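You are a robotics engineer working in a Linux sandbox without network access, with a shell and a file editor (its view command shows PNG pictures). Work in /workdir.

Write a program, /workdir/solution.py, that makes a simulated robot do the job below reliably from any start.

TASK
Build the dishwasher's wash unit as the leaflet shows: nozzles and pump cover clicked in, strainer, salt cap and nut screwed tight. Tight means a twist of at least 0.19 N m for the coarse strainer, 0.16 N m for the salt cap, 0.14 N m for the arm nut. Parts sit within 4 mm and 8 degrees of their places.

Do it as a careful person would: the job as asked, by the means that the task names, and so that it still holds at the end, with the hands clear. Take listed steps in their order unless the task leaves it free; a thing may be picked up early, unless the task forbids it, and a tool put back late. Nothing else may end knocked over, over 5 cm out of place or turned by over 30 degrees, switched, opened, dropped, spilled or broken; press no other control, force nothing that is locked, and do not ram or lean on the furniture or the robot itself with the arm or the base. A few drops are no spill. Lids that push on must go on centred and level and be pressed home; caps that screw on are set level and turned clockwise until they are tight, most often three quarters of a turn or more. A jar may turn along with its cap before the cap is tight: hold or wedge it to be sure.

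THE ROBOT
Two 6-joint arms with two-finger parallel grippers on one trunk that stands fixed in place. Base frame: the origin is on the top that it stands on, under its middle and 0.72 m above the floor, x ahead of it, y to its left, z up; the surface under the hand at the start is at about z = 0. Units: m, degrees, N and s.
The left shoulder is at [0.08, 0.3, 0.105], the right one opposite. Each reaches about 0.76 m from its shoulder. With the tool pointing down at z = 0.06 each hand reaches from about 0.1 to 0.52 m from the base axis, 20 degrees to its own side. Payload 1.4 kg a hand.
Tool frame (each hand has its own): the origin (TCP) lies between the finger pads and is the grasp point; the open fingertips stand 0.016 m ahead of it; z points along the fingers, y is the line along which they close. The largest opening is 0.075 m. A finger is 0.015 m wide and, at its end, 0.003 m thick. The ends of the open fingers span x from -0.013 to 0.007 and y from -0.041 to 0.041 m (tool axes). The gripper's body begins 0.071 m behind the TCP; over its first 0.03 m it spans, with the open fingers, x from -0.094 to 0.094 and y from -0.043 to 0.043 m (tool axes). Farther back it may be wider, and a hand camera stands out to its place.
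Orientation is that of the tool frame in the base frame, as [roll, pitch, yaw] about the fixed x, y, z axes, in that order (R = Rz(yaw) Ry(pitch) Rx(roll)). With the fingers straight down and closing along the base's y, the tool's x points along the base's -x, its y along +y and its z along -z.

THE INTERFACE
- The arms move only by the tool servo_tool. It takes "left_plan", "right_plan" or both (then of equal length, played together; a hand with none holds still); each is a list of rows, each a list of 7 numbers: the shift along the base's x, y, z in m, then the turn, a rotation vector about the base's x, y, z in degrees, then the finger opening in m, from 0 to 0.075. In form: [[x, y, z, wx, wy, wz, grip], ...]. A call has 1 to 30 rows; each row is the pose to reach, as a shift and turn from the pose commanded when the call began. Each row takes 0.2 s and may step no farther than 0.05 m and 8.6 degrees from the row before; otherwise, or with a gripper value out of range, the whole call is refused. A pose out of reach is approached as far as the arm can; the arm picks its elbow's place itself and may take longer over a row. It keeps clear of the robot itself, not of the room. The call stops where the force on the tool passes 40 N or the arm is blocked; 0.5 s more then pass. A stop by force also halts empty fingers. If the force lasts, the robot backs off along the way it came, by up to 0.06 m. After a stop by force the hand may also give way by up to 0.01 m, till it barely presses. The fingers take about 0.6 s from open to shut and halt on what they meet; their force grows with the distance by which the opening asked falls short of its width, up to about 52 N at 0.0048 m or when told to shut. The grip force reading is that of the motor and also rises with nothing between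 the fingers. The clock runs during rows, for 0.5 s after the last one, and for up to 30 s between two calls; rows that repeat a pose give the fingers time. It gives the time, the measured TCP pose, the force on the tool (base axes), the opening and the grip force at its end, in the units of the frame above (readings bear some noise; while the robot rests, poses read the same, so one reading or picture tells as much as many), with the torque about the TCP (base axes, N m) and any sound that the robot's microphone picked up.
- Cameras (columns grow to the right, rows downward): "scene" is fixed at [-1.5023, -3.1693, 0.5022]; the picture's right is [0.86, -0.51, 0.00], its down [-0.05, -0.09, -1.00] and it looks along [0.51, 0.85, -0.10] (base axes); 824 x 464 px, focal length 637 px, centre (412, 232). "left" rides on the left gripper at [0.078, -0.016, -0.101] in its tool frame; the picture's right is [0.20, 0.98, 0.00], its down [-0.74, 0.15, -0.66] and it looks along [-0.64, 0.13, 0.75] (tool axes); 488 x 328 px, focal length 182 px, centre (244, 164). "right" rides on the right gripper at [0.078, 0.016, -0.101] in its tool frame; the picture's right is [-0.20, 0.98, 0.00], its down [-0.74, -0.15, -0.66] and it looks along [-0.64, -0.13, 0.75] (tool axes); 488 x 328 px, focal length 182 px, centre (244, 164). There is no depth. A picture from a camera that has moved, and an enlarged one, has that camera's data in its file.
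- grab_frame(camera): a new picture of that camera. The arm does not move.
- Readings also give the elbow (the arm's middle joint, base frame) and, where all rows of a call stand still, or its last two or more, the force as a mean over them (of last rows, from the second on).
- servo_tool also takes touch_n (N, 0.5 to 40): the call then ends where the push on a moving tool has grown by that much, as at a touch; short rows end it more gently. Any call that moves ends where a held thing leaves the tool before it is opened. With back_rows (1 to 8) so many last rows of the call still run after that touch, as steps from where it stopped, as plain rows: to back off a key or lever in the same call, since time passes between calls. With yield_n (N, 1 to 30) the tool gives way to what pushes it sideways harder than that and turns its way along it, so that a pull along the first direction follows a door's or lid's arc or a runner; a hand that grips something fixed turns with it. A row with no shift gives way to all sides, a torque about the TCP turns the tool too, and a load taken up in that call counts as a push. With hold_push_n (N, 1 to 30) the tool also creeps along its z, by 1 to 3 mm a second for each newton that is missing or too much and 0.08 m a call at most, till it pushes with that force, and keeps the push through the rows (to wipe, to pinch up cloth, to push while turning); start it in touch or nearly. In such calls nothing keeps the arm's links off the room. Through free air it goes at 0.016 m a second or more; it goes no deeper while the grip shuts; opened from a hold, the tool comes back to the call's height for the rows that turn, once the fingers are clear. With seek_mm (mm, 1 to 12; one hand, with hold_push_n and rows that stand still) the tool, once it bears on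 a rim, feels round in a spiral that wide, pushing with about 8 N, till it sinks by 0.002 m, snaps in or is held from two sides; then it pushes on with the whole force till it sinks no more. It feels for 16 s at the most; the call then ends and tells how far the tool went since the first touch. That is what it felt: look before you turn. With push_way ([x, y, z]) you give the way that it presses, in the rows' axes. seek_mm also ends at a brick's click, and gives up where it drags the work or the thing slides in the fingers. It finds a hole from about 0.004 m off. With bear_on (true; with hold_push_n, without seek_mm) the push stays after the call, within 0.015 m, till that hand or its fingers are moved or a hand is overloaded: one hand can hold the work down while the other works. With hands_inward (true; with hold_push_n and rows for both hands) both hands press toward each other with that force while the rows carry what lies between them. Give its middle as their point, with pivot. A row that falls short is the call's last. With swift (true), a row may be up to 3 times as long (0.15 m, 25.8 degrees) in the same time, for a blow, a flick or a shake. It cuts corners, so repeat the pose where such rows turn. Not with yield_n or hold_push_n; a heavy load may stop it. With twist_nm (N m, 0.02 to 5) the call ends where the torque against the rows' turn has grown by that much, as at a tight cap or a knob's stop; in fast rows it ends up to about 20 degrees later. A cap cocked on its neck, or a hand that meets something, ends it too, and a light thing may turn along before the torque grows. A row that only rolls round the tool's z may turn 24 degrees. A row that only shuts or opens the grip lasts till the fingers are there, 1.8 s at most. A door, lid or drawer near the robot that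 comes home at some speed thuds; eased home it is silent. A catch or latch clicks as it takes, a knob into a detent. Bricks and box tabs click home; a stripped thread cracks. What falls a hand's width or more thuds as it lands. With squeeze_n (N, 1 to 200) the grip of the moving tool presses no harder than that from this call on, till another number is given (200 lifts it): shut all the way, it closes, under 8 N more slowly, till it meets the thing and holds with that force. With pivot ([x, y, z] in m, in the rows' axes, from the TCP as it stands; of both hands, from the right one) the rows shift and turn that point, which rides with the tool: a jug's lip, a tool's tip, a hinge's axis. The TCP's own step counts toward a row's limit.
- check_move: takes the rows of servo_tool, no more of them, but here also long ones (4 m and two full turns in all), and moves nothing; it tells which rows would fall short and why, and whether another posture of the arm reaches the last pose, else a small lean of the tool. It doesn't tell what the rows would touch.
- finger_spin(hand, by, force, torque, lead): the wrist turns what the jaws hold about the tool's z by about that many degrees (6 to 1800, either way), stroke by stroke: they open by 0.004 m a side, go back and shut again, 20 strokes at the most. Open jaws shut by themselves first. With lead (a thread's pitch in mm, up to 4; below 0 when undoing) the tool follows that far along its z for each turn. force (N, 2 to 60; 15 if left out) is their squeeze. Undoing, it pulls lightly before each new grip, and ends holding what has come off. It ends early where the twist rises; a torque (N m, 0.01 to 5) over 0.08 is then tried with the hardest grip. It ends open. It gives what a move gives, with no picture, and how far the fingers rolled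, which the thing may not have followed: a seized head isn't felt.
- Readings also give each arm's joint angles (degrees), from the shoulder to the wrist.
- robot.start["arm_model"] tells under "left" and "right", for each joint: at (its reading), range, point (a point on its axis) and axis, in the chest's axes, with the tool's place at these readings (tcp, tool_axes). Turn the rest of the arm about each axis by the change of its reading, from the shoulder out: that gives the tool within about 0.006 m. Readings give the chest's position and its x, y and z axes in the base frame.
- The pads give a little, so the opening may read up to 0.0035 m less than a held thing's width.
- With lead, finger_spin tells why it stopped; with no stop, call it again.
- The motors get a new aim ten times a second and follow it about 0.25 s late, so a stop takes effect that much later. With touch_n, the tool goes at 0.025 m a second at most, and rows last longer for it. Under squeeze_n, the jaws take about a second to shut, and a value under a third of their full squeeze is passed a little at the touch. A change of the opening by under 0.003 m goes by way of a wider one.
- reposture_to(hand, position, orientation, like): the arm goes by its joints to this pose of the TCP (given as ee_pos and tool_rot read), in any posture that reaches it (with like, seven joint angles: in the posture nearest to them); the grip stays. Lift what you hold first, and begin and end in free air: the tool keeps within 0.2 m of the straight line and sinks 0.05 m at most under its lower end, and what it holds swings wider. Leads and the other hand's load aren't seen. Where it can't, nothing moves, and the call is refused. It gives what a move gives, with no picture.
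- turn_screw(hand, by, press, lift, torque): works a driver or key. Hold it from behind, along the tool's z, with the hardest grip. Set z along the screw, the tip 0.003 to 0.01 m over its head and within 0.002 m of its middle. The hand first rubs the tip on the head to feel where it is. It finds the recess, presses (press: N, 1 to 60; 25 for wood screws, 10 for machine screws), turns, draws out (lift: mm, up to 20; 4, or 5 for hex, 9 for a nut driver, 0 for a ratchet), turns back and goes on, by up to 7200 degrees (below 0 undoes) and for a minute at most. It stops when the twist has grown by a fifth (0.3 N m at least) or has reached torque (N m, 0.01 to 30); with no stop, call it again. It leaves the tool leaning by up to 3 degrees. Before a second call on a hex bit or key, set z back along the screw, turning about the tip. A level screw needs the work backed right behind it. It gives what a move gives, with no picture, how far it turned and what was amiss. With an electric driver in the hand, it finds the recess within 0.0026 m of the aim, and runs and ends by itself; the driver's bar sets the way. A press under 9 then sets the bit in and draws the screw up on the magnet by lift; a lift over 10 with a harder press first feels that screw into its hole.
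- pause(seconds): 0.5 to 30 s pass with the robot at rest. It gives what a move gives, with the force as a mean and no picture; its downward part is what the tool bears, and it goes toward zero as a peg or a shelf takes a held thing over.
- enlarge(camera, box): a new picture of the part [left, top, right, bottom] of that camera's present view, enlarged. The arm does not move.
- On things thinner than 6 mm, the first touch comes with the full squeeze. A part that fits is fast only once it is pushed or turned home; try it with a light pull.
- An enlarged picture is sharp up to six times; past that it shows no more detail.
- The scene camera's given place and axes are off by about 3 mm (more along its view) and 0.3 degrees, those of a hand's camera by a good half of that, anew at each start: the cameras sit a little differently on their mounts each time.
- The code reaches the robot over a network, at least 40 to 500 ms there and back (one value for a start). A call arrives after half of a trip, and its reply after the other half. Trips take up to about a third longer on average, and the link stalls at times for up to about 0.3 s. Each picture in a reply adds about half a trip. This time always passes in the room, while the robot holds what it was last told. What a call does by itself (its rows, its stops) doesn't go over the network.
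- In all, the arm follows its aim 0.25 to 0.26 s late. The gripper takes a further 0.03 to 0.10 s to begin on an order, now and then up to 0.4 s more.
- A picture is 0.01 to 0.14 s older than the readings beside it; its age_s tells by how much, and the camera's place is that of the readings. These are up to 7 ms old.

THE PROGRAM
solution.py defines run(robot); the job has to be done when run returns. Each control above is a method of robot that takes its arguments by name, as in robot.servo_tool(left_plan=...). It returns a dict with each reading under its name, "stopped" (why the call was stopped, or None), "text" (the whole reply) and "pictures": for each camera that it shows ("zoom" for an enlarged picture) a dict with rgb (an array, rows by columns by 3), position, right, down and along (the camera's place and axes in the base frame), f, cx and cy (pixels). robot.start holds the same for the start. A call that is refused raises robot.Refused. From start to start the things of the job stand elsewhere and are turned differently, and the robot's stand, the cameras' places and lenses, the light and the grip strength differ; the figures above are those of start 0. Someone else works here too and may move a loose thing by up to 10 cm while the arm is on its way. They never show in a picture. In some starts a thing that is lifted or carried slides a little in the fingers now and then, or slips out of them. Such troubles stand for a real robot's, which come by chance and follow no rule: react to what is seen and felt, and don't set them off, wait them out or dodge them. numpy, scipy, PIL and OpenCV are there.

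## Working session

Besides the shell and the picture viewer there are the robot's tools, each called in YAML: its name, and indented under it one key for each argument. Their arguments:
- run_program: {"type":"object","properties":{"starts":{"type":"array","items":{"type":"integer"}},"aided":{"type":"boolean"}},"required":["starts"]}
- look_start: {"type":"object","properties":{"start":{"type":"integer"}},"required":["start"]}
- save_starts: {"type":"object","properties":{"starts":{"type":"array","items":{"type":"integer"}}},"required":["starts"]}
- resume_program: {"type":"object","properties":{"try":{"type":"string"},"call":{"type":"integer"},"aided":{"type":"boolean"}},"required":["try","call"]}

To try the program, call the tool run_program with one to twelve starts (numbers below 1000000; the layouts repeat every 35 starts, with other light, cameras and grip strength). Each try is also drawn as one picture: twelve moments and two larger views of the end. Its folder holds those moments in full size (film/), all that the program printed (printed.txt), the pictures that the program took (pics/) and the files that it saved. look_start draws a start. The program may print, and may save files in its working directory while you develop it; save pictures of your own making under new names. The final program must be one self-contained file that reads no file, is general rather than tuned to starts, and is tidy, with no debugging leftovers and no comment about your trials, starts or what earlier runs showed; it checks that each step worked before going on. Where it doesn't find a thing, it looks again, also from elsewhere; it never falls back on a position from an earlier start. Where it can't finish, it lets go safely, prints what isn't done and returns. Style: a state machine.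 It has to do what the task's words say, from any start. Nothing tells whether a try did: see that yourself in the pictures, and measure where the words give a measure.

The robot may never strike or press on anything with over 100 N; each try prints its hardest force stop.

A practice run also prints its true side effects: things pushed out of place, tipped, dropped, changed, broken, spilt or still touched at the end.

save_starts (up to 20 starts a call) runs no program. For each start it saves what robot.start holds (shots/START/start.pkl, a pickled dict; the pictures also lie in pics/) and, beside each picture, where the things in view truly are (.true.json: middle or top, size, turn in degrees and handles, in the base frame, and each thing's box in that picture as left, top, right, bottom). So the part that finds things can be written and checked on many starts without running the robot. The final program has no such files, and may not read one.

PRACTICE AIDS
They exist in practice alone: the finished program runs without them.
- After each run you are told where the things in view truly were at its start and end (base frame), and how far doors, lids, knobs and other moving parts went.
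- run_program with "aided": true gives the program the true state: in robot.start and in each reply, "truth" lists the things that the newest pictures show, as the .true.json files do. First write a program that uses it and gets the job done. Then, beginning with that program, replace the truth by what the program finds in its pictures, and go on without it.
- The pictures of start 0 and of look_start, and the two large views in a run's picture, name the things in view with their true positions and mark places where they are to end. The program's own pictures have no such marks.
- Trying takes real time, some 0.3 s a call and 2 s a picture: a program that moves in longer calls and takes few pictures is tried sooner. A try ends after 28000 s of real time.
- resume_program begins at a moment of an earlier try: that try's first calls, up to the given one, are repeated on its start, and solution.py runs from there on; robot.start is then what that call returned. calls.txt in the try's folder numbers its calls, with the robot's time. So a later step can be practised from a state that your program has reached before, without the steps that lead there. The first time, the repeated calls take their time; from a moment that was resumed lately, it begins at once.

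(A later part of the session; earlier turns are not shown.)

```bash
cd /workdir; cat src/h_bench.py
```

```text
# ---------------------------------------------------------------- the workbench

LOW, HIGH = (170, 175), (245, 245)  # radius and height of the hand for a view; the first view is its parking place
VIEWS = {'left': [(-12, *HIGH), (-12, *LOW), (30, *LOW), (80, *LOW), (70, 200, 245), (25, *HIGH)],
         'right': [(-30, *HIGH), (-65, *LOW), (-15, *LOW), (30, *LOW), (80, *LOW), (15, *HIGH)]}
PLATE_VIEWS = [(360, 50, 0), (300, 70, 0), (310, 65, 35), (310, 65, -35)]
BOARDS = [(SUMP_BOARD, SUMP_BOARD_BLOCKS, (SLEEVE, IMPELLER, CHECK_VALVE, SALT_CAP, STRAINER, COVER, PILLAR)),
          (NOZZLE_BOARD, NOZZLE_BOARD_BLOCKS, (RING, WASHER, NUT, SPRAY, DRIVE))]
ROBOT_FEET = [(0, 0, 0, 0, 56, 0, 85)] + [(x, y, *row) for x, y, _ in BASE.values()
                                          for row in ((38, 102, 0, 0, 10), (0, 0, 40, 0, 120))]
UNSEEN_TABLE = [(400, 0, 300, 800, 0, 0, 125)]
SURE, LIKELY = .55, .33


class Bench:
    """The two hands, what stands on the table and what is built, and the looking that tells it."""

    def __init__(self, robot):
        self.link, self.calibration = Link(robot), Calibration()
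        self.hands = [Hand(name, self.link, self.calibration) for name in HANDS]
        self.loose, self.built, self.arm_yaw = [], [], 0.
        self.boards, self.backdrop, self.patch = np.zeros((0, 8)), np.zeros((0, 8)), None

    def seat(self, kind, hole=0):
        spun = pose(R=rot(2, self.arm_yaw if kind is WASH_ARM or kind in HOLES else 0))
        return self.calibration.plate() @ spun @ pose([*(kind.seat or (hole, 0)), kind.home])

    def fitted(self):
        return [Part(kind, self.seat(kind, hole)) for kind, hole in self.built]

    def free_holes(self, kind):
        return [hole for hole in HOLES.get(kind, [0]) if (kind, hole) not in self.built]

    def missing(self, kind):
        known = [built for built, _ in self.built] + [part.kind for part in self.loose]
        return LEAFLET.count(kind) - known.count(kind)

    def floor(self, point):
        """The height of what a part at this point would lie on."""
        flats = np.vstack([self.boards, blocks(self.calibration.plate(), PLATE_BLOCKS[:1])])
        return flats[sideways(point, flats) < 0, 7].max(initial=0)

    def obstacles(self, without=()):
        """All that stands on the table, but for the parts or the built kinds named."""
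        parts = [part for part in self.loose if part not in without]
        parts += [part for part in self.fitted() if part.kind not in without]
        return np.vstack([blocks(np.eye(4), ROBOT_BLOCKS), blocks(self.calibration.plate(), PLATE_BLOCKS),
                          self.boards, self.backdrop, *[part.blocks() for part in parts]])

    def room(self, hand, *without):
        if self.patch is None:
            return Room(self.calibration, blocks(np.eye(4), ROBOT_BLOCKS + UNSEEN_TABLE), box(2e3, 2e3))
        other, = [other for other in self.hands if other is not hand]
        parked = self.parking(other)
        body = [blocks(pose(place(parked, point)), [(0, 0, 0, 0, radius, -rise, rise)])
                for point, radius, rise in (((0, 0, -10), 45, 28), ((0, 0, -120), 100, 70))]
        obstacles = np.vstack([self.obstacles((hand.load, *without)), *body])
        return Room(self.calibration, obstacles, self.patch, hand.setbacks)

    def widen_patch(self):
        rows = np.vstack([blocks(np.eye(4), ROBOT_BLOCKS), blocks(self.calibration.plate(), PLATE_BLOCKS), self.boards,
                          *[part.blocks() for part in self.loose]])
        corners = [row[:2] + box(*(row[3:5] + row[5])) @ rot(2, -row[2])[:2, :2] for row in rows]
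        self.patch = np.vstack(corners + ([] if self.patch is None else [self.patch]))

    def parking(self, hand):
        return hand.lookout(*VIEWS[hand.name][0])

    def park(self, hand):
        if norm((self.parking(hand) - hand.tool)[:3, 3]) > 25:
            hand.travel(self.parking(hand), self.room(hand), None if hand.load else FULL_OPENING)

    def make_way(self, hand):
        for other in self.hands:
            if other is not hand:
                self.park(other)

    def first_allowed(self, hand, choices, opening):
        """The index of the first list of poses that the robot would let a hand take."""
        self.make_way(hand)
        return next((k for k, poses in enumerate(choices) if hand.allowed(poses, opening)), 0)

    def go(self, hand, goal, opening=None):
        """Takes a hand to a pose, with the other one parked."""
        self.make_way(hand)
        moved = twist_of(inv(hand.tool) @ goal)
        if norm(moved[:3]) > 3 or norm(moved[3:]) > 1 or opening not in (None, hand.jaws):
            hand.travel(goal, self.room(hand), opening)

    def view_from(self, hand, goal):
        self.go(hand, goal, None if hand.load else FULL_OPENING)
        picture = hand.snap()
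        picture.aim = goal
        if hand.load:
            picture.cover(pieces(hand.load.kind.shapes, picture.tool @ hand.held))
        return picture

    def cover_known(self, picture):
        solids = [solid for part in self.fitted() + self.loose for solid in part.pieces()]
        picture.cover(solids + pieces(PLATE, self.calibration.plate()) + prisms(blocks(np.eye(4), ROBOT_FEET)))

    def cover_nearer(self, picture, part):
        """Masks the known things that may stand before a part."""
        eye, middle = picture.pose[:3, 3], part.middle
        solids = [solid for other in self.fitted() + self.loose if other is not part for solid in other.pieces()]
        picture.cover([solid for solid in solids + pieces(PLATE, self.calibration.plate())
                       if solid[:, 2].max() > middle[2] and norm(solid.mean(0) - eye) < norm(middle - eye)])

    # -- the plate

    def find_plate(self, hands):
        """Looks for the plate as if its place were unknown."""
        for view in (30, *LOW), (25, *HIGH), (80, *LOW), (55, 200, 245):
            for hand in hands:
                picture = self.view_from(hand, hand.lookout(*view))
                T, found = find_plate(picture)
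                log('plate', hand.name, view, found, T[:3, 3], bearing(T[:, 0]))  #dbg
                if found > (.5 if self.built else .62):
                    self.calibration.put_plate(T, (40, 40, 10))
                    self.calibration.saw_plate(hand.name, picture.q, inv(picture.pose) @ T)
                    return
        raise Trouble('the sump plate is not to be found')

    def sight_plate(self, picture):
        """Refines the calibration by a whole picture of the plate; whether the plate was there."""
        covariance = self.calibration.spread(picture.hand, picture.q) + spread((1, 1, 1, .2, .2, .2))
        T, _ = fit([picture], PLATE, self.calibration.plate(), covariance)
        T, found = fit([picture], PLATE, T, spread((3, 3, 3, 1, 1, 1)))
        log('sight', picture.hand, found, twist_of(inv(self.calibration.plate()) @ T))  #dbg
        if found > .6:
            self.calibration.saw_plate(picture.hand, picture.q, inv(picture.pose) @ T)
        return found > .6

    def calibrate(self, hand):
        """Views the plate from several sides; the pictures that showed it."""
        middle, shown = self.calibration.plate()[:3, 3] + UP * DECK, []
        for view in PLATE_VIEWS:
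            goal = hand.watching(middle, *view)
            if goal is not None:
                picture = self.view_from(hand, goal)
                if not shown:
                    T, found = find_plate(picture)
                    if found > .62:
                        self.calibration.saw_plate(hand.name, picture.q, inv(picture.pose) @ T)
                        shown.append(picture)
                elif self.sight_plate(picture):
                    shown.append(picture)
        return shown

    # -- loose parts

    def inspect(self, hand, point, kinds, depth):
        """Enlarges a spot; the part of these kinds that it most likely shows."""
        zoom = hand.snap(point, 1.3 * max(kind.size for kind in kinds) + 25)
        self.cover_known(zoom)
        floor = self.floor(point) if self.patch is not None else 6
        finds = [identify(zoom, kind, point, floor, depth) for kind in kinds]
        zoom.asked = [(part.kind.name, point, part.pose, part.trust) for part in finds]  #dbg
        return max(finds, key=lambda part: part.trust)

    def best_views(self, pictures, point):
        """The pictures that show a point, the nearest and clearest first."""
        def remoteness(picture):
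            Q = place(inv(picture.pose), point + np.array([(*corner, 0) for corner in box(20, 20)]))
            return norm(Q).mean() * (3 - 2 * picture.shows(Q).mean()) / unit(picture.pose[:3, 3] - point)[2] ** .3
        return sorted(pictures, key=remoteness)

    def vacant(self, part):
        """Whether a part could be there, with the leaflet and the other parts where they are."""
        return (sideways(part.middle, self.backdrop) > 0).all() and not any(map(part.overlaps, self.loose))

    def visits(self, pictures, kind, doubtful):
        """The likeliest places for the missing parts of a kind, each with a picture not yet used for it."""
        options = []
        for point, votes in candidates(pictures, kind):
            guess = Part(kind, pose(point - kind.middle))
            trusts = [part.trust for asked, part in doubtful if asked.kind is kind and asked.overlaps(guess)]
            if self.vacant(guess):
                picture = self.best_views(pictures, point)[len(trusts) % len(pictures)]
                options.append((votes * np.prod([min(1.5 * trust, .7) for trust in trusts]), picture, guess))
        return [option[1:] for option in sorted(options, key=lambda option: -option[0])[:self.missing(kind)]]

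    def gather(self, pictures, kinds, depth=4, rounds=6):
        """Inspects the likeliest places in the pictures till no part of the kinds is missing."""
        doubtful = []
        for _ in range(rounds):
            for picture in pictures if any(map(self.missing, kinds)) else ():
                self.cover_known(picture)
            visits = [visit for kind in filter(self.missing, kinds) for visit in self.visits(pictures, kind, doubtful)]
            for picture, guess in sorted(visits, key=lambda visit: -pictures.index(visit[0])):
                if self.missing(guess.kind) and self.vacant(guess):
                    hand = self.hands[HANDS.index(picture.hand)]
                    self.go(hand, picture.aim, FULL_OPENING)
                    hand.wood = picture.wood
                    alike = next((group for group in LOOKALIKES if guess.kind in group), [guess.kind])
                    part = self.inspect(hand, guess.middle, list(filter(self.missing, alike)), depth)
                    log('inspect', guess.kind.name, guess.middle, part.kind.name, part.trust, part.middle, angle(part.pose[:3, 2], UP))  #dbg
                    if part.trust > SURE and self.vacant(part):
                        self.loose.append(part)
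                    else:
                        doubtful.append((guess, part))
        for _, part in sorted(doubtful, key=lambda entry: -entry[1].trust):
            if part.trust > LIKELY and self.missing(part.kind) and self.vacant(part):
                self.loose.append(part)

    def ground(self, part):
        """Slides a part along its line of sight till it lies on what is under it."""
        axis = part.pose[:3, 2]
        downhill = unit(axis * axis[2] - UP) * part.kind.radius * (norm(axis[:2]) > .15)
        for _ in range(2):
            sight = part.middle - part.eye
            gap = part.middle[2] - part.kind.rise(axis) - self.floor(part.middle + downhill)
            part.pose = pose(-sight * gap / sight[2]) @ part.pose

    def look_round(self):
        return [self.view_from(hand, hand.lookout(*view))
                for hand in self.hands[::-1] for view in VIEWS[hand.name][::-1]]

    def survey(self, pictures):
        """Finds all the loose parts anew; the first time also the wash arm's rest, the leaflet and the boards."""
        self.loose = [hand.load for hand in self.hands if hand.load]
        for picture in pictures:
            picture.relocate()
            self.cover_known(picture)
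        if self.missing(WASH_ARM):
            T, found = find_wash_arm(pictures)
            log('arm', found, T[:3, 3], bearing(T[:, 0]))  #dbg
            if found > .6:
                self.loose.append(Part(WASH_ARM, T, found))
            if found > .6 and not len(self.backdrop):
                self.boards = np.vstack([self.boards, blocks(pose(T[:3, 3] * [1, 1, 0], T[:3, :3]), ARM_REST_BLOCKS)])
                self.backdrop = blocks(find_leaflet(pictures, T), LEAFLET_BLOCKS)
                log('leaflet', self.backdrop[0, :3] - [*T[:2, 3], 0])  #dbg
        self.gather(pictures, SMALL_KINDS, 10)
        for shapes, rows, kinds in BOARDS if self.patch is None else ():
            near = [part.middle for part in self.loose if part.kind in kinds]
            T, found = find_board(pictures, shapes, np.median(near, 0)) if near else (None, 0)
            log('board', found, T[:3, 3], bearing(T[:, 0]))  #dbg
            if found > .4:
                self.boards = np.vstack([self.boards, blocks(pose(T[:3, 3] * [1, 1, 0], T[:3, :3]), rows)])
        for part in self.loose:
            if part.kind is not WASH_ARM:
                self.ground(part)
        self.widen_patch()

    def search_near(self, hand, point, kind):
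        """Looks for a part of this kind round the place where it was last."""
        pictures, known = [], list(self.loose)
        for view in (300, 75, 0), (300, 70, 50), (300, 70, -50), (340, 55, 0):
            goal = hand.watching(point * [1, 1, 0], *view)
            if goal is not None and self.missing(kind):
                pictures.append(self.view_from(hand, goal))
                if kind is WASH_ARM:
                    self.cover_known(pictures[-1])
                    T, found = find_wash_arm(pictures)
                    self.loose += [Part(kind, T, found)] * int(found > .6)
                elif len(pictures) > 1:
                    self.gather(pictures, [kind], rounds=2)
        for part in self.loose:
            if part not in known and kind is not WASH_ARM:
                self.ground(part)
        self.widen_patch()

    # -- close looks

    def recheck(self, hand, part):
        """A loose part as it looks from the hand over it."""
        kind = part.kind
        zoom = hand.snap(part.middle, 200 if kind is WASH_ARM else 1.3 * kind.size + 25)
        self.cover_nearer(zoom, part)
        if kind is WASH_ARM:
            return Part(kind, *fit([hand.snap(), zoom], kind.shapes, part.pose, spread((5, 4, 2, 1.5, 1, 1.5))))
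        seen = appraise(zoom, kind, part.pose, (3, 3, 2.5, 4, 4, .1))
        if seen.trust < SURE or kind in HOLES:
            anew = identify(zoom, kind, part.middle, self.floor(part.middle))
            seen = anew if anew.trust > seen.trust + .03 else seen
        if angle(seen.pose[:3, 2], UP) < 5:
            upright = about(seen.middle, swing(seen.pose[:3, 2], UP)) @ seen.pose
            seen = appraise(zoom, kind, upright, (2, 2, 1.5, .3, .3, .1), coarse=False)
        return seen

    def look_at_load(self, hand):
        """Measures how a part lies in the fingers, where it may have slid."""
        kind = hand.load.kind
        pictures = [hand.snap(place(hand.carried, kind.middle), 200 if kind is WASH_ARM else 1.3 * kind.size + 14)]
        pictures += [hand.snap()] if kind is WASH_ARM else []
        guess, pinch = pictures[0].tool @ hand.held, place(inv(hand.held), TIP + kind.depth * FINGER_WAY)
        fits = [fit(pictures, kind.shapes, guess, spread(sigmas, pinch))
                for sigmas in ((1.2, .8, 1.2, 1.2, 1.5, .5), (4, 1, 4, 2, 9, .5))]
        T, found = fits[int(fits[1][1] > fits[0][1] + .05)]
        log('held', fits[0][1], fits[1][1], twist_of(pose(-pinch) @ inv(guess) @ T @ pose(pinch)))  #dbg
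        hand.held = inv(pictures[0].tool) @ T
        return found

    def sight_arm(self, pictures):
        """The fitted wash arm's pose in whole or enlarged pictures, however it has spun, and the trust in it."""
        T, covariance = self.seat(WASH_ARM), spread((2, 2, 2, .6, .6, 3))
        fits = [fit(pictures, WASH_ARM.shapes, T, covariance)]
        if fits[0][1] < .55:
            fits += [fit(pictures, WASH_ARM.shapes, guess, covariance) for guess in spun(T, np.arange(-88, 89, 8))]
        T, found = max(fits, key=lambda entry: entry[1] * len(pictures[0].edges(WASH_ARM.shapes, entry[0])[0]) ** .15)
        if found > .45:
            self.arm_yaw += wrap(bearing(T[:, 0]) - bearing(self.seat(WASH_ARM)[:, 0]))
        return T, found

    def sight_seat(self, hand, part, hole):
        """The pose of a part's seat as it looks from the hand over it."""
        kind = part.kind
        over = UP * (kind.mouth - kind.home)
        pictures = [hand.snap(), hand.snap(place(self.seat(kind, hole), over), 90)]
        hiding = [other for other in self.fitted() if kind.seat or other.kind is not WASH_ARM]
        hiding.append(Part(kind, hand.carried) if hand.load else part)
        for picture in pictures:
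            picture.cover([solid for other in hiding for solid in other.pieces()])
        if kind.seat:
            covariance = self.calibration.spread(hand.name, pictures[0].q) + spread((2, 2, 1.5, .3, .3, .4))
            T, found = fit(pictures, PLATE, self.calibration.plate(), covariance)
            log('plate', found, twist_of(inv(self.calibration.plate()) @ T))  #dbg
            seen = inv(pictures[0].pose) @ T
            if found > .6:
                self.calibration.saw_plate(hand.name, pictures[0].q, seen, 2)
            for picture in pictures:
                picture.relocate()
            shapes, known, T = PLATE, self.calibration.plate(), pictures[0].pose @ seen
        else:
            T, _ = self.sight_arm(pictures)
            shapes, known = WASH_ARM.shapes, self.seat(WASH_ARM)
        seat = self.seat(kind, hole)
        mouth = place(inv(known) @ seat, over)
        T, found = fit(pictures, shapes, T, spread((2, 2, 2, .4, .4, .5), mouth), False, (6, 4, 3, 2, 2))
        offset = place(T, mouth) - place(known, mouth)
        log('seat', found, offset, 'yaw %.1f' % self.arm_yaw)  #dbg
        if found < .4 or norm(offset) > 12:
            raise Astray(f'the seat of the {kind.name} is not where it was')
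        return pose(offset) @ seat

    def sight_seated(self, hand, part, hole, rise=0.):
        """A part's seat, and the part as it is seen on it: at the rise expected, or else clearly somewhere higher."""
        kind, seat = part.kind, self.sight_seat(hand, part, hole)
        zoom = hand.snap(place(seat, kind.middle + rise * UP), 200 if kind is WASH_ARM else 1.3 * kind.size + 25)
        local = seat @ inv(self.seat(kind, hole))
        zoom.screens = [(shape, local @ self.calibration.plate()) for shape in PLATE[2:]]
        zoom.screens += [(shape, local @ other.pose) for other in self.fitted() for shape in other.kind.shapes[:1]]
        guess = pose(seat[:3, 3], rot(2, bearing(part.pose[:, 0])))
        T, found = fit([zoom], kind.shapes, pose(rise * UP) @ guess, spread((.7, .7, 2, 1.5, 1.5, 2), kind.middle))
        if found < .55:
            covariance = spread((1, 1, 3, 5, 5, 2), kind.middle)
            higher = [fit([zoom], kind.shapes, pose(z * UP) @ guess, covariance)
                      for z in np.arange(5, min(kind.mouth - kind.home + 6, 45), 5)]
            T, found = max([(T, found)] + [(T, found - .12) for T, found in higher], key=lambda entry: entry[1])
        return seat, Part(kind, T, found, zoom.pose[:3, 3])
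```

```bash
cd /workdir; cat src/d_vision.py src/g_find.py
```

```text
# ---------------------------------------------------------------- fitting shapes to pictures

FRAME, FOCAL = np.array([488, 328]), 182.


def hand_pieces(opening):
    """Convex pieces of the hand that its own camera sees."""
    knee = [(9.5, 0, -15), (9.5, 6.5, -15), (-30, 0, -15), (-30, 6.5, -15)]
    finger = [np.array([(7.5, 0, 16), (7.5, 2.2, 16), (-2.5, 0, 16), (-2.5, 2.2, 16)] + knee),
              np.array(knee + [(11, 24, -55), (11, 24, -71), (10, 4.5, -71), (-62, 3, -71), (-62, 24, -71)])]
    body = np.array([(x, y, z) for x in (-60, 9) for y in (-50, 50) for z in (-64, -95)])
    return [(piece + [0, opening / 2, 0]) * [1, side, 1] for side in (1, -1) for piece in finger] + [body]


class Picture:
    """A hand camera's picture, with the pixels that neither the hand nor other known things cover."""

    def __init__(self, data, hand, opening, calibration):
        self.rgb, self.f, self.centre = data['rgb'], data['f'], np.array([data['cx'], data['cy']]) - .5
        self.hand, self.calibration = hand, calibration
        axes = Rotation.from_matrix(np.c_[data['right'], data['down'], data['along']]).as_matrix()
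        self.q = solve(pose(1e3 * np.array(data['position']) - BASE[hand], axes) @ inv(MOUNT[hand]))
        self.smooth = cv2.GaussianBlur(self.rgb.astype(np.float32), (0, 0), .6)
        self.free, self.directions = np.ones(self.rgb.shape[:2], bool), None
        self.screens = []  # shapes, each with its pose, that may hide edges
        self.relocate()
        self.cover([place(self.tool, piece) for piece in hand_pieces(opening)], 1 + 2.5 * self.f / FOCAL)

    def relocate(self):
        self.tool = self.calibration.tool(self.hand, self.q)
        self.pose = self.tool @ self.calibration.mount(self.hand)

    def project(self, Q):
        return self.centre + self.f * Q[..., :2] / np.maximum(Q[..., 2:], 1)

    def pixel(self, points):
        return self.project(place(inv(self.pose), points))

    def ray(self, pixels):
        flat = (np.asarray(pixels, float) - self.centre) / self.f
        return unit(np.concatenate([flat, np.ones_like(flat[..., :1])], -1)) @ self.pose[:3, :3].T

    def at_height(self, pixels, z):
        ray = self.ray(pixels)
        return self.pose[:3, 3] + ray * (z - self.pose[2, 3]) / np.minimum(ray[..., 2:], -1e-3)

    def silhouette(self, pieces, canvas=None, corner=0, scale=1):
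        """The pixels that convex pieces fill; on a canvas of its own, from a corner on and scaled."""
        mask, view = np.zeros(canvas or self.free.shape, np.uint8), inv(self.pose)
        for points in pieces:
            Q = place(view, points)
            if Q[:, 2].max() > 10:
                corners = np.round(((self.project(Q) - corner) * scale).clip(-2e4, 2e4) * 16).astype(np.int32)
                cv2.fillConvexPoly(mask, cv2.convexHull(corners), 1, 8, 4)
        return mask

    def cover(self, pieces, margin=3):
        self.free = self.free & (cv2.distanceTransform(1 - self.silhouette(pieces), cv2.DIST_L2, 3) > margin)
        self.directions = None

    def shows(self, Q, border=3):
        u = self.project(Q)
        shown = (Q[:, 2] > 20) & (u > border).all(1) & (u < np.array(self.free.shape[::-1]) - border - 1).all(1)
        shown[shown] = self.free[u[shown, 1].astype(int), u[shown, 0].astype(int)]
        return shown

    def field(self, blur):
        """Edge directions as doubled angles, blurred."""
        if self.directions is None:
            gx, gy = cv2.Sobel(self.smooth, -1, 1, 0) / 8, cv2.Sobel(self.smooth, -1, 0, 1) / 8
            xx, xy, yy = (gx * gx).sum(2), (gx * gy).sum(2), (gy * gy).sum(2)
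            self.directions = np.dstack([xx - yy, 2 * xy]) * np.float32(self.free / (xx + yy + 60))[..., None]
        return cv2.GaussianBlur(self.directions, (0, 0), blur)

    def edges(self, shapes, T):
        """A thing's edge points in view: in its frame, in the camera's, and their normals in the picture."""
        view = inv(self.pose) @ T
        eye = inv(view)[:3, 3]
        points, tangents = (np.vstack(a) for a in zip(*(shape.edges(eye) for shape in shapes)))
        shown = self.shows(place(view, points))
        for shape in shapes:
            shown[shown] = ~shape.hides(points[shown], eye)
        for shape, at in self.screens:
            shown[shown] = ~shape.hides(place(inv(at) @ T, points[shown]), place(inv(at) @ T, eye))
        Q, t = place(view, points[shown]), tangents[shown] @ view[:3, :3].T
        along = unit(t[:, :2] * Q[:, 2:] - Q[:, :2] * t[:, 2:])
        return points[shown], Q, np.c_[-along[:, 1], along[:, 0]]

    def match(self, Q, normals, reach):
        """Offset to the likeliest edge along each normal, and the trust in it."""
        steps = np.arange(-reach - 2, reach + 3)
        line = self.project(Q)[:, None] + steps[:, None] * normals[:, None]
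        across = (normals[:, ::-1] * [1, -1])[:, None]
        colours = sum(cv2.remap(self.smooth, (line + k * across).astype(np.float32), None, cv2.INTER_CUBIC,
                                borderMode=cv2.BORDER_REPLICATE) for k in (-1, 0, 1)) / 3
        slope = norm(colours[:, 2:] - colours[:, :-2]) / 2
        mid, steps = slope[:, 1:-1], steps[2:-2]
        peaks = (mid >= slope[:, :-2]) & (mid >= slope[:, 2:])
        score = peaks * mid / (mid + 4) * np.exp(-(steps / reach) ** 2)
        i, j = np.arange(len(Q)), score.argmax(1)
        a, b, c = slope[i, j], slope[i, j + 1], slope[i, j + 2]
        offsets = (steps[j] + .5 * (a - c) / np.minimum(a - 2 * b + c, -1e-6)).clip(-reach, reach)
        return offsets, np.where(score[i, j] > 0, b * b / (b * b + 25), 0)


def pieces(shapes, T):
    return [place(T, solid) for shape in shapes for solid in shape.solids()]


def spread(sigmas, centre=(0, 0, 0)):
    """Covariance of a twist, from its spreads about a centre."""
    A = np.eye(6)
    A[:3, 3:] = np.cross(centre, np.eye(3)).T * RAD
    return A @ np.diag(np.square(sigmas)) @ A.T


def search(picture, shapes, T, covariance, draws=900):
    """Coarse pose: draws poses round T and narrows in on those whose edges lie on the picture's."""
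    points, Q, normals = picture.edges(shapes, T)
    if len(points) < 12:
        return T
    rng = np.random.default_rng(0)
    keep = rng.permutation(len(points))[:200]
    points, (nx, ny) = np.float32(np.c_[points[keep], np.ones(len(keep))].T), normals[keep].T
    doubled = np.float32(np.c_[nx * nx - ny * ny, 2 * nx * ny]).ravel() / len(keep)
    lens = np.c_[picture.f * np.eye(3, 2), [*picture.centre, 1]] @ (inv(picture.pose) @ T)[:3]
    root = np.linalg.cholesky(covariance + 1e-9 * np.eye(6))

    def pixels(z):
        x, y, depth = np.float32(lens @ twist(z @ root.T)).swapaxes(0, 1).copy() @ points
        return x / depth.clip(1), y / depth.clip(1)

    z = rng.normal(size=(3 * draws, 6))
    scatter = np.std(pixels(z[:50]), axis=1).mean()
    for blur in np.geomspace(np.clip(scatter / 4, 1.5, 8), 1.2, 5).round(1):
        score = cv2.remap(picture.field(blur), *pixels(z), cv2.INTER_LINEAR).reshape(len(z), -1) @ doubled
        best = z[np.argsort(.003 * (z * z).sum(1) - score)[:40]]
        z = best[rng.integers(0, 40, draws)]
        z = z + .6 * rng.multivariate_normal(np.zeros(6), np.cov(best.T) + 1e-4 * np.eye(6), draws)
        z[0] = best[0]
    return T @ twist(best[0] @ root.T)


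def fit(pictures, shapes, guess, covariance, coarse=True, reaches=(5, 4, 3, 2, 2)):
    """The pose that lays a thing's edges on the pictures', and the share of its edges that are found."""
    T = search(pictures[0], shapes, guess, covariance) if coarse else guess
    stiffness = np.linalg.inv(covariance + 1e-8 * np.eye(6))
    for reach in reaches:
        rows = []
        for picture in pictures:
            points, Q, normals = picture.edges(shapes, T)
            if len(points):
                g = np.c_[normals, -(normals * Q[:, :2]).sum(1) / Q[:, 2]] * picture.f / Q[:, 2:]
                g = g @ picture.pose[:3, :3].T @ T[:3, :3]
                rows.append((np.c_[g, np.cross(points, g) * RAD], *picture.match(Q, normals, reach)))
        if sum(len(row[1]) for row in rows) < 12:
            return T, 0.
        J, offsets, trust = (np.concatenate(a) for a in zip(*rows))
        moved, step = twist_of(inv(guess) @ T), np.zeros(6)
        for _ in range(4):
            w = trust / (1 + ((offsets - J @ step) / (.3 * reach)) ** 2)
            step = np.linalg.solve(J.T @ (J * w[:, None]) + stiffness, J.T @ (w * offsets) - stiffness @ moved)
        T = T @ twist(step)
    for picture in pictures: picture.__dict__.setdefault('drawn', []).append(picture.project(picture.edges(shapes, T)[1]))  #dbg
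    return T, (trust * (abs(offsets - J @ step) < 1)).mean()


# ---------------------------------------------------------------- finding things

CELL, FAR = 4., 560.
MAP = np.stack(np.meshgrid(np.arange(-60, 720, CELL), np.arange(-820, 820, CELL), [0.], indexing='ij'), -1)[:, :, 0]
USUAL_WOOD = np.array([.35, -.43, 4.8])
COLOURS = {  # by redness, blueness and brightness against the table's wood
    'blue': lambda r, b, v: (b > .58) & (r > -.9),
    'green': lambda r, b, v: (r < -.42) & (b < .15),
    'red': lambda r, b, v: (r > .33) & (b > -.13),
    'orange': lambda r, b, v: (r > .2) & (b < -.13),
    'yellow': lambda r, b, v: (r + b < -.27) & (b < -.1) & (abs(r + .14) < .26),
    'grey': lambda r, b, v: (b - r > .27) & (b < .58) & (r > -.5),
    'black': lambda r, b, v: COLOURS['grey'](r, b, v) & (v < -.1) | (v < -1.05) & (abs(r) < .3) & (abs(b - .2) < .35),
    'jet': lambda r, b, v: COLOURS['black'](r, b, v) & (v < -.35),
    'white': lambda r, b, v: COLOURS['grey'](r, b, v) & (v > -.15),
    'mesh': lambda r, b, v: COLOURS['grey'](r, b, v) & (v < .3) | (b - r > .13) & (abs(b) < .4) & (abs(v + .7) < .5),
}
LOOKALIKES = [(IMPELLER, WASHER), (SLEEVE, STRAINER, PILLAR, NUT), (COVER, RING), (CHECK_VALVE, DRIVE)]
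AXES = np.array([rot(2, around) @ rot(1, tilt) @ UP for tilt in np.arange(0, 181, 22.5)
                 for around in np.linspace(0, 360, max(1, round(16 * np.sin(tilt * RAD))), endpoint=False)])
NOZZLE_BOARD = [Slab(box(95, 125), 0, 8, levels=[8]), Slab(box(80, 42, 0, -65), 8, 20, levels=[20], skin=1.5),
                *[Slab(box(75, 3, 0, y), 8, 16, levels=[16]) for y in (11, 29)],
                *[bore(x, y, 4.5, 21, 12, 8) for x in (-60, -20, 20, 60) for y in (-40, -90)]]
SUMP_BOARD = [Slab(box(105, 125), 0, 8, levels=[8]), Slab(box(16, 16, 72, -88), 8, 24, levels=[24], step=3.)]


def in_reach(points):
    return (points[..., 0] > -40) & (np.minimum(*(norm((points - base)[..., :2]) for base in BASE.values())) < 660)


def shades(picture):
    return cv2.transform(np.log(picture.smooth + 8), np.array([[1, -1, 0], [0, -1, 1], [1 / 3] * 3]))


def wood_shade(picture, otherwise=USUAL_WOOD):
    """The shade of the table in a whole picture."""
    pixels = np.argwhere(picture.free[::3, ::3]) * 3
    values = shades(picture)[tuple(pixels[in_reach(picture.at_height(pixels[:, ::-1], 0))].T)]
    warm = values[values[:, 0] - values[:, 1] > .45]
    return np.median(warm, 0) if len(warm) > 1000 else otherwise


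def coloured(picture, colour):
    return COLOURS[colour](*cv2.split(shades(picture) - np.float32(picture.wood))) & picture.free


def from_above(picture, image, z):
    """An image of a picture's, laid on the map at a height; zero where the map is not seen."""
    Q = place(inv(picture.pose), MAP + z * UP)
    u = np.where(Q[..., 2:] > 20, picture.project(Q), -9).astype(np.float32)
    return cv2.remap((image * picture.free).astype(np.float32), u, None, cv2.INTER_LINEAR)


def best_place(layers, stencils, region):
    """Slides and turns stencils over layers of the map; the pose in a region where they agree most."""
    options = []
    for yaw in np.arange(0, 180, 3):
        score = region * sum(cv2.filter2D(layer, -1, stencil, borderType=cv2.BORDER_CONSTANT)
                             for layer, stencil in zip(layers, stencils(yaw)))
        options.append((score.max(), pose(MAP.reshape(-1, 3)[score.argmax()], rot(2, yaw))))
    return max(options, key=lambda option: option[0])[1]


def on_stencil(corners, yaw):
    return np.round((np.array(corners) @ rot(2, yaw)[:2, :2].T / CELL + 55)[:, ::-1] * 16).astype(np.int32)


def grey_patch(pictures, corners, z):
    """Where a flat grey thing of this outline best stands out from the wood."""
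    def stencils(yaw):
        inside = cv2.fillPoly(np.zeros((111, 111), np.float32), [on_stencil(corners, yaw)], 1, 8, 4)
        rim = cv2.dilate(inside, np.ones((11, 11))) - inside
        return [inside / inside.sum() - rim / rim.sum()]
    grey = sum(from_above(picture, 2. * coloured(picture, 'grey') - 1, z) for picture in pictures)
    return best_place([np.clip(grey, -1, 1)], stencils, in_reach(MAP))


def either_way(pictures, shapes, T, sigmas):
    """Fits a thing at T and half a turn from it; the better of the two."""
    pictures = sorted(pictures, key=lambda picture: -len(picture.edges(shapes, T)[0]))[:3]
    fits = []
    for half_turn in 0, 180:
        found, _ = fit(pictures, shapes, T @ pose(R=rot(2, half_turn)), spread(sigmas))
        fits.append(fit(pictures, shapes, found, spread(np.multiply(sigmas, .4))))
    return max(fits, key=lambda found: found[1])


def find_plate(picture):
    """The sump plate in one picture, however far off the camera's pose is."""
    return either_way([picture], PLATE, grey_patch([picture], rounded(135, 88, 25), DECK), (7, 7, 12, 3, 3, 3))


def find_wash_arm(pictures):
    T = pose(12 * UP) @ grey_patch(pictures, ARM_OUTLINE, 22)
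    return either_way(pictures, WASH_ARM.shapes, T, (8, 6, 6, 3, 1.5, 2))


def find_leaflet(pictures, wash_arm):
    """The middle of the foot of the leaflet, which leans back behind the wash arm."""
    leaning, page = pose(R=rot(1, -70)), [Slab(box(140, 210, 140), -1, 0, levels=[0], step=12.)]
    guess = pose(wash_arm[:3, 3] * [1, 1, 0] + [75, 0, 0])
    pictures = sorted(pictures, key=lambda picture: -len(picture.edges(page, guess @ leaning)[0]))[:4]
    fits = [fit(pictures[k:] + pictures[:k], page, guess @ leaning, spread((5, 35, 14, 2.5, 1, 1))) for k in range(4)]
    T, found = max(fits, key=lambda entry: entry[1])
    foot = T[:3, 3] - T[:3, 0] * T[2, 3] / T[2, 0]
    return pose(foot, rot(2, bearing(T[:, 1]) - 90)) if found > .5 else guess


def find_board(pictures, shapes, near):
    """A wooden board on the wooden table, by its edges on the map."""
    corners = shapes[0].corners[::2, :2]

    def stencils(yaw):
        layers = np.zeros((2, 111, 111), np.float32)
        points = on_stencil(corners, yaw)
        for k in range(4):
            for layer, wave in zip(layers, (np.cos, np.sin)):
                cv2.line(layer, points[k], points[k - 1], float(wave(2 * (yaw + 90 * k) * RAD)), 1, 8, 4)
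        return layers

    layers, views = 0, .5
    for picture in pictures:
        seen = cv2.erode(from_above(picture, ~coloured(picture, 'grey'), 6), np.ones((5, 5))) > .99
        brightness = from_above(picture, shades(picture)[..., 2], 6)
        gy, gx = cv2.Sobel(brightness, -1, 1, 0), cv2.Sobel(brightness, -1, 0, 1)
        layers = layers + np.array([gx * gx - gy * gy, 2 * gx * gy]) * seen / (gx * gx + gy * gy + .1)
        views = views + seen
    layers = [cv2.GaussianBlur(np.float32(layer / views), (0, 0), 1) for layer in layers]
    T = best_place(layers, stencils, norm(MAP - near) < 220)
    T, found = either_way(pictures, shapes, T, (4, 4, 1.5, .4, .4, 1.5))
    fixed, ways = spread((.5, .5, .5, .05, .05, .2)), T @ pose(R=rot(2, np.array([0, 180])))
    return max(ways, key=lambda way: fit(pictures, shapes[1:], way, fixed, False, (2, 2))[1]), found


def filled(picture, kind, distance):
    """The pixels of a kind's colour, with small gaps and all holes closed."""
    gap = int(np.clip((4 if kind is SLEEVE else 1.5) * picture.f / distance, 1, 31))
    mask = cv2.morphologyEx(coloured(picture, kind.colour).astype(np.uint8), cv2.MORPH_CLOSE, np.ones((gap, gap)))
    outlines, _ = cv2.findContours(mask, cv2.RETR_LIST, cv2.CHAIN_APPROX_SIMPLE)
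    for outline in outlines:
        if cv2.contourArea(outline) < (2.5 * kind.size * picture.f / distance) ** 2:
            cv2.drawContours(mask, [outline], 0, 1, -1)
    return mask


def sightings(picture, kind):
    """Places where a whole picture shows a patch of a kind's colour and about its size."""
    _, _, stats, middles = cv2.connectedComponentsWithStats(filled(picture, kind, 330))
    points = picture.at_height(middles[1:], kind.height / 2 + (14 if kind in (RING, WASHER) else 4))
    Q = place(inv(picture.pose), points)
    areas = stats[1:, 4] * Q[:, 2] ** 3 / picture.f ** 2 / norm(Q)
    share = areas / (kind.radius * (1.3 * kind.height + 2 * kind.radius))
    keep = in_reach(points) & (share > .15) & (share < 3.5) & (stats[1:, 4] > 5) & (norm(Q) < FAR)
    return points[keep], np.exp(-np.log(share[keep]) ** 2)


def candidates(pictures, kind):
    """Places where several pictures agree on a sighting, the best first, each with its share of the votes."""
    seen = [sightings(picture, kind) for picture in pictures]
    points = np.vstack([spots for spots, _ in seen])
    votes, voters = np.zeros(len(points)), np.full(len(points), 1.)
    for picture, (spots, weights) in zip(pictures, seen):
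        eye = picture.pose[:3, 3]
        distance = norm(points - eye)
        weight = picture.shows(place(inv(picture.pose), points)) * (distance < FAR) * 300 / distance
        miss = norm(np.cross((points - eye)[:, None], unit(spots - eye))) / (8 + .12 * kind.size)
        votes += weight * (weights * np.exp(-miss ** 2 / 2)).max(1, initial=0)
        voters += weight
    chosen = []
    for k in np.argsort(-votes / voters):
        if votes[k] / voters[k] > .08 and all(norm(points[k] - point) > kind.size * .8 for point, _ in chosen):
            chosen.append((points[k], votes[k] / voters[k]))
    return chosen


def likeness(picture, kind, T, mask):
    """How well a part at T would explain the pixels of its colour, from 0 to 1."""
    height, width = mask.shape
    whole = picture.silhouette(pieces(kind.shapes, T), (height + 300, width + 300), -150)
    inside = whole[150:-150, 150:-150]
    around = cv2.distanceTransform(1 - inside, cv2.DIST_L2, 3) < .2 * np.sqrt(whole.sum())
    seen, mask = (inside > 0) & picture.free, mask > 0
    return (seen & mask).sum() / max((seen | around & mask).sum(), .7 * whole.sum(), 1)


def usual(kind, T):
    """How readily a part would rest this way: upright, tipped on an edge, on its side or on its head."""
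    tilt, slender = angle(T[:3, 2], UP), kind.height > 2.6 * kind.radius
    if tilt < 33:
        return 1 if tilt < 8 else .75 if slender else .95
    if slender:
        return .93 if 65 < tilt < 115 or tilt > 170 else .75
    return .55 if kind.height < kind.radius else .75


def identify(picture, kind, point, floor, depth=3):
    """The part near a point in an enlarged picture, however it lies."""
    distance = norm(point - picture.pose[:3, 3])
    mask = filled(picture, kind, distance)

    def resting(axis, pixel):
        middle = picture.at_height(pixel, floor + kind.rise(axis))
        return pose(middle, swing(UP, axis)) @ pose(-kind.middle)

    centre, solids, guesses = picture.pixel(point), pieces(kind.shapes, np.eye(4)), []
    spans = picture.pixel(point + kind.size * picture.pose[:3, :2].T) - centre
    scale = 24 / norm(spans).max()
    shift = np.c_[scale * np.eye(2), 40 - scale * centre]
    small = cv2.warpAffine(cv2.blur(np.float32(picture.free * (2. * mask - 1)), (3, 3)), shift, (81, 81))
    astray = np.float32(.1 * ((np.indices((39, 39)) - 19.) ** 2).sum(0) * (kind.size / 24 / 25) ** 2)
    for axis in AXES[AXES[:, 2] > -.1] if kind.two_ended else AXES:
        T = resting(axis, centre)
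        inside = np.float32(picture.silhouette([place(T, s) for s in solids], (43, 43), centre - 21 / scale, scale))
        rim = .5 * (cv2.dilate(inside, np.ones((5, 5))) - inside)
        scores = cv2.matchTemplate(small, (inside - rim) / max(inside.sum() + rim.sum(), 1), cv2.TM_CCORR)
        _, score, _, best = cv2.minMaxLoc(scores - astray)
        guesses.append((score + .5 * usual(kind, T) + .1 * (axis[2] > .99), axis, centre + (np.array(best) - 19) / scale))
    guesses.sort(key=lambda guess: -guess[0])
    tried, options = [], [Part(kind, pose(point), 0.)]
    for score, axis, pixel in guesses:
        if len(tried) < 5 and score > max(.7, guesses[0][0] - .22) and all(angle(axis, a) > 30 for a in tried):
            tried.append(axis)
            part = appraise(picture, kind, resting(axis, pixel), (2, 2, 2, 8, 8, .1), depth, mask)
            options.append(appraise(picture, kind, part.pose, (2, 2, 2, 4, 4, .1), depth / 2, mask, coarse=False))
    return max(options, key=lambda part: part.trust * len(picture.edges(kind.shapes, part.pose)[0]) ** .15)


def appraise(picture, kind, guess, sigmas, depth=0, mask=None, coarse=True):
    """Fits a part near a guess, `depth` more freely along the line of sight; trust goes by edges and colour."""
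    eye = picture.pose[:3, 3]
    sight = place(inv(guess), eye) - kind.middle
    slide = np.r_[depth * unit(sight), 0, 0, 0]
    T, found = fit([picture], kind.shapes, guess, spread(sigmas, kind.middle) + np.outer(slide, slide), coarse)
    mask = filled(picture, kind, norm(sight)) if mask is None else mask
    if kind.two_ended and T[2, 2] < 0:
        T = T @ about(kind.middle, rot(0, 180))
    return Part(kind, T, found * np.sqrt(likeness(picture, kind, T, mask)) * usual(kind, T), eye)
```

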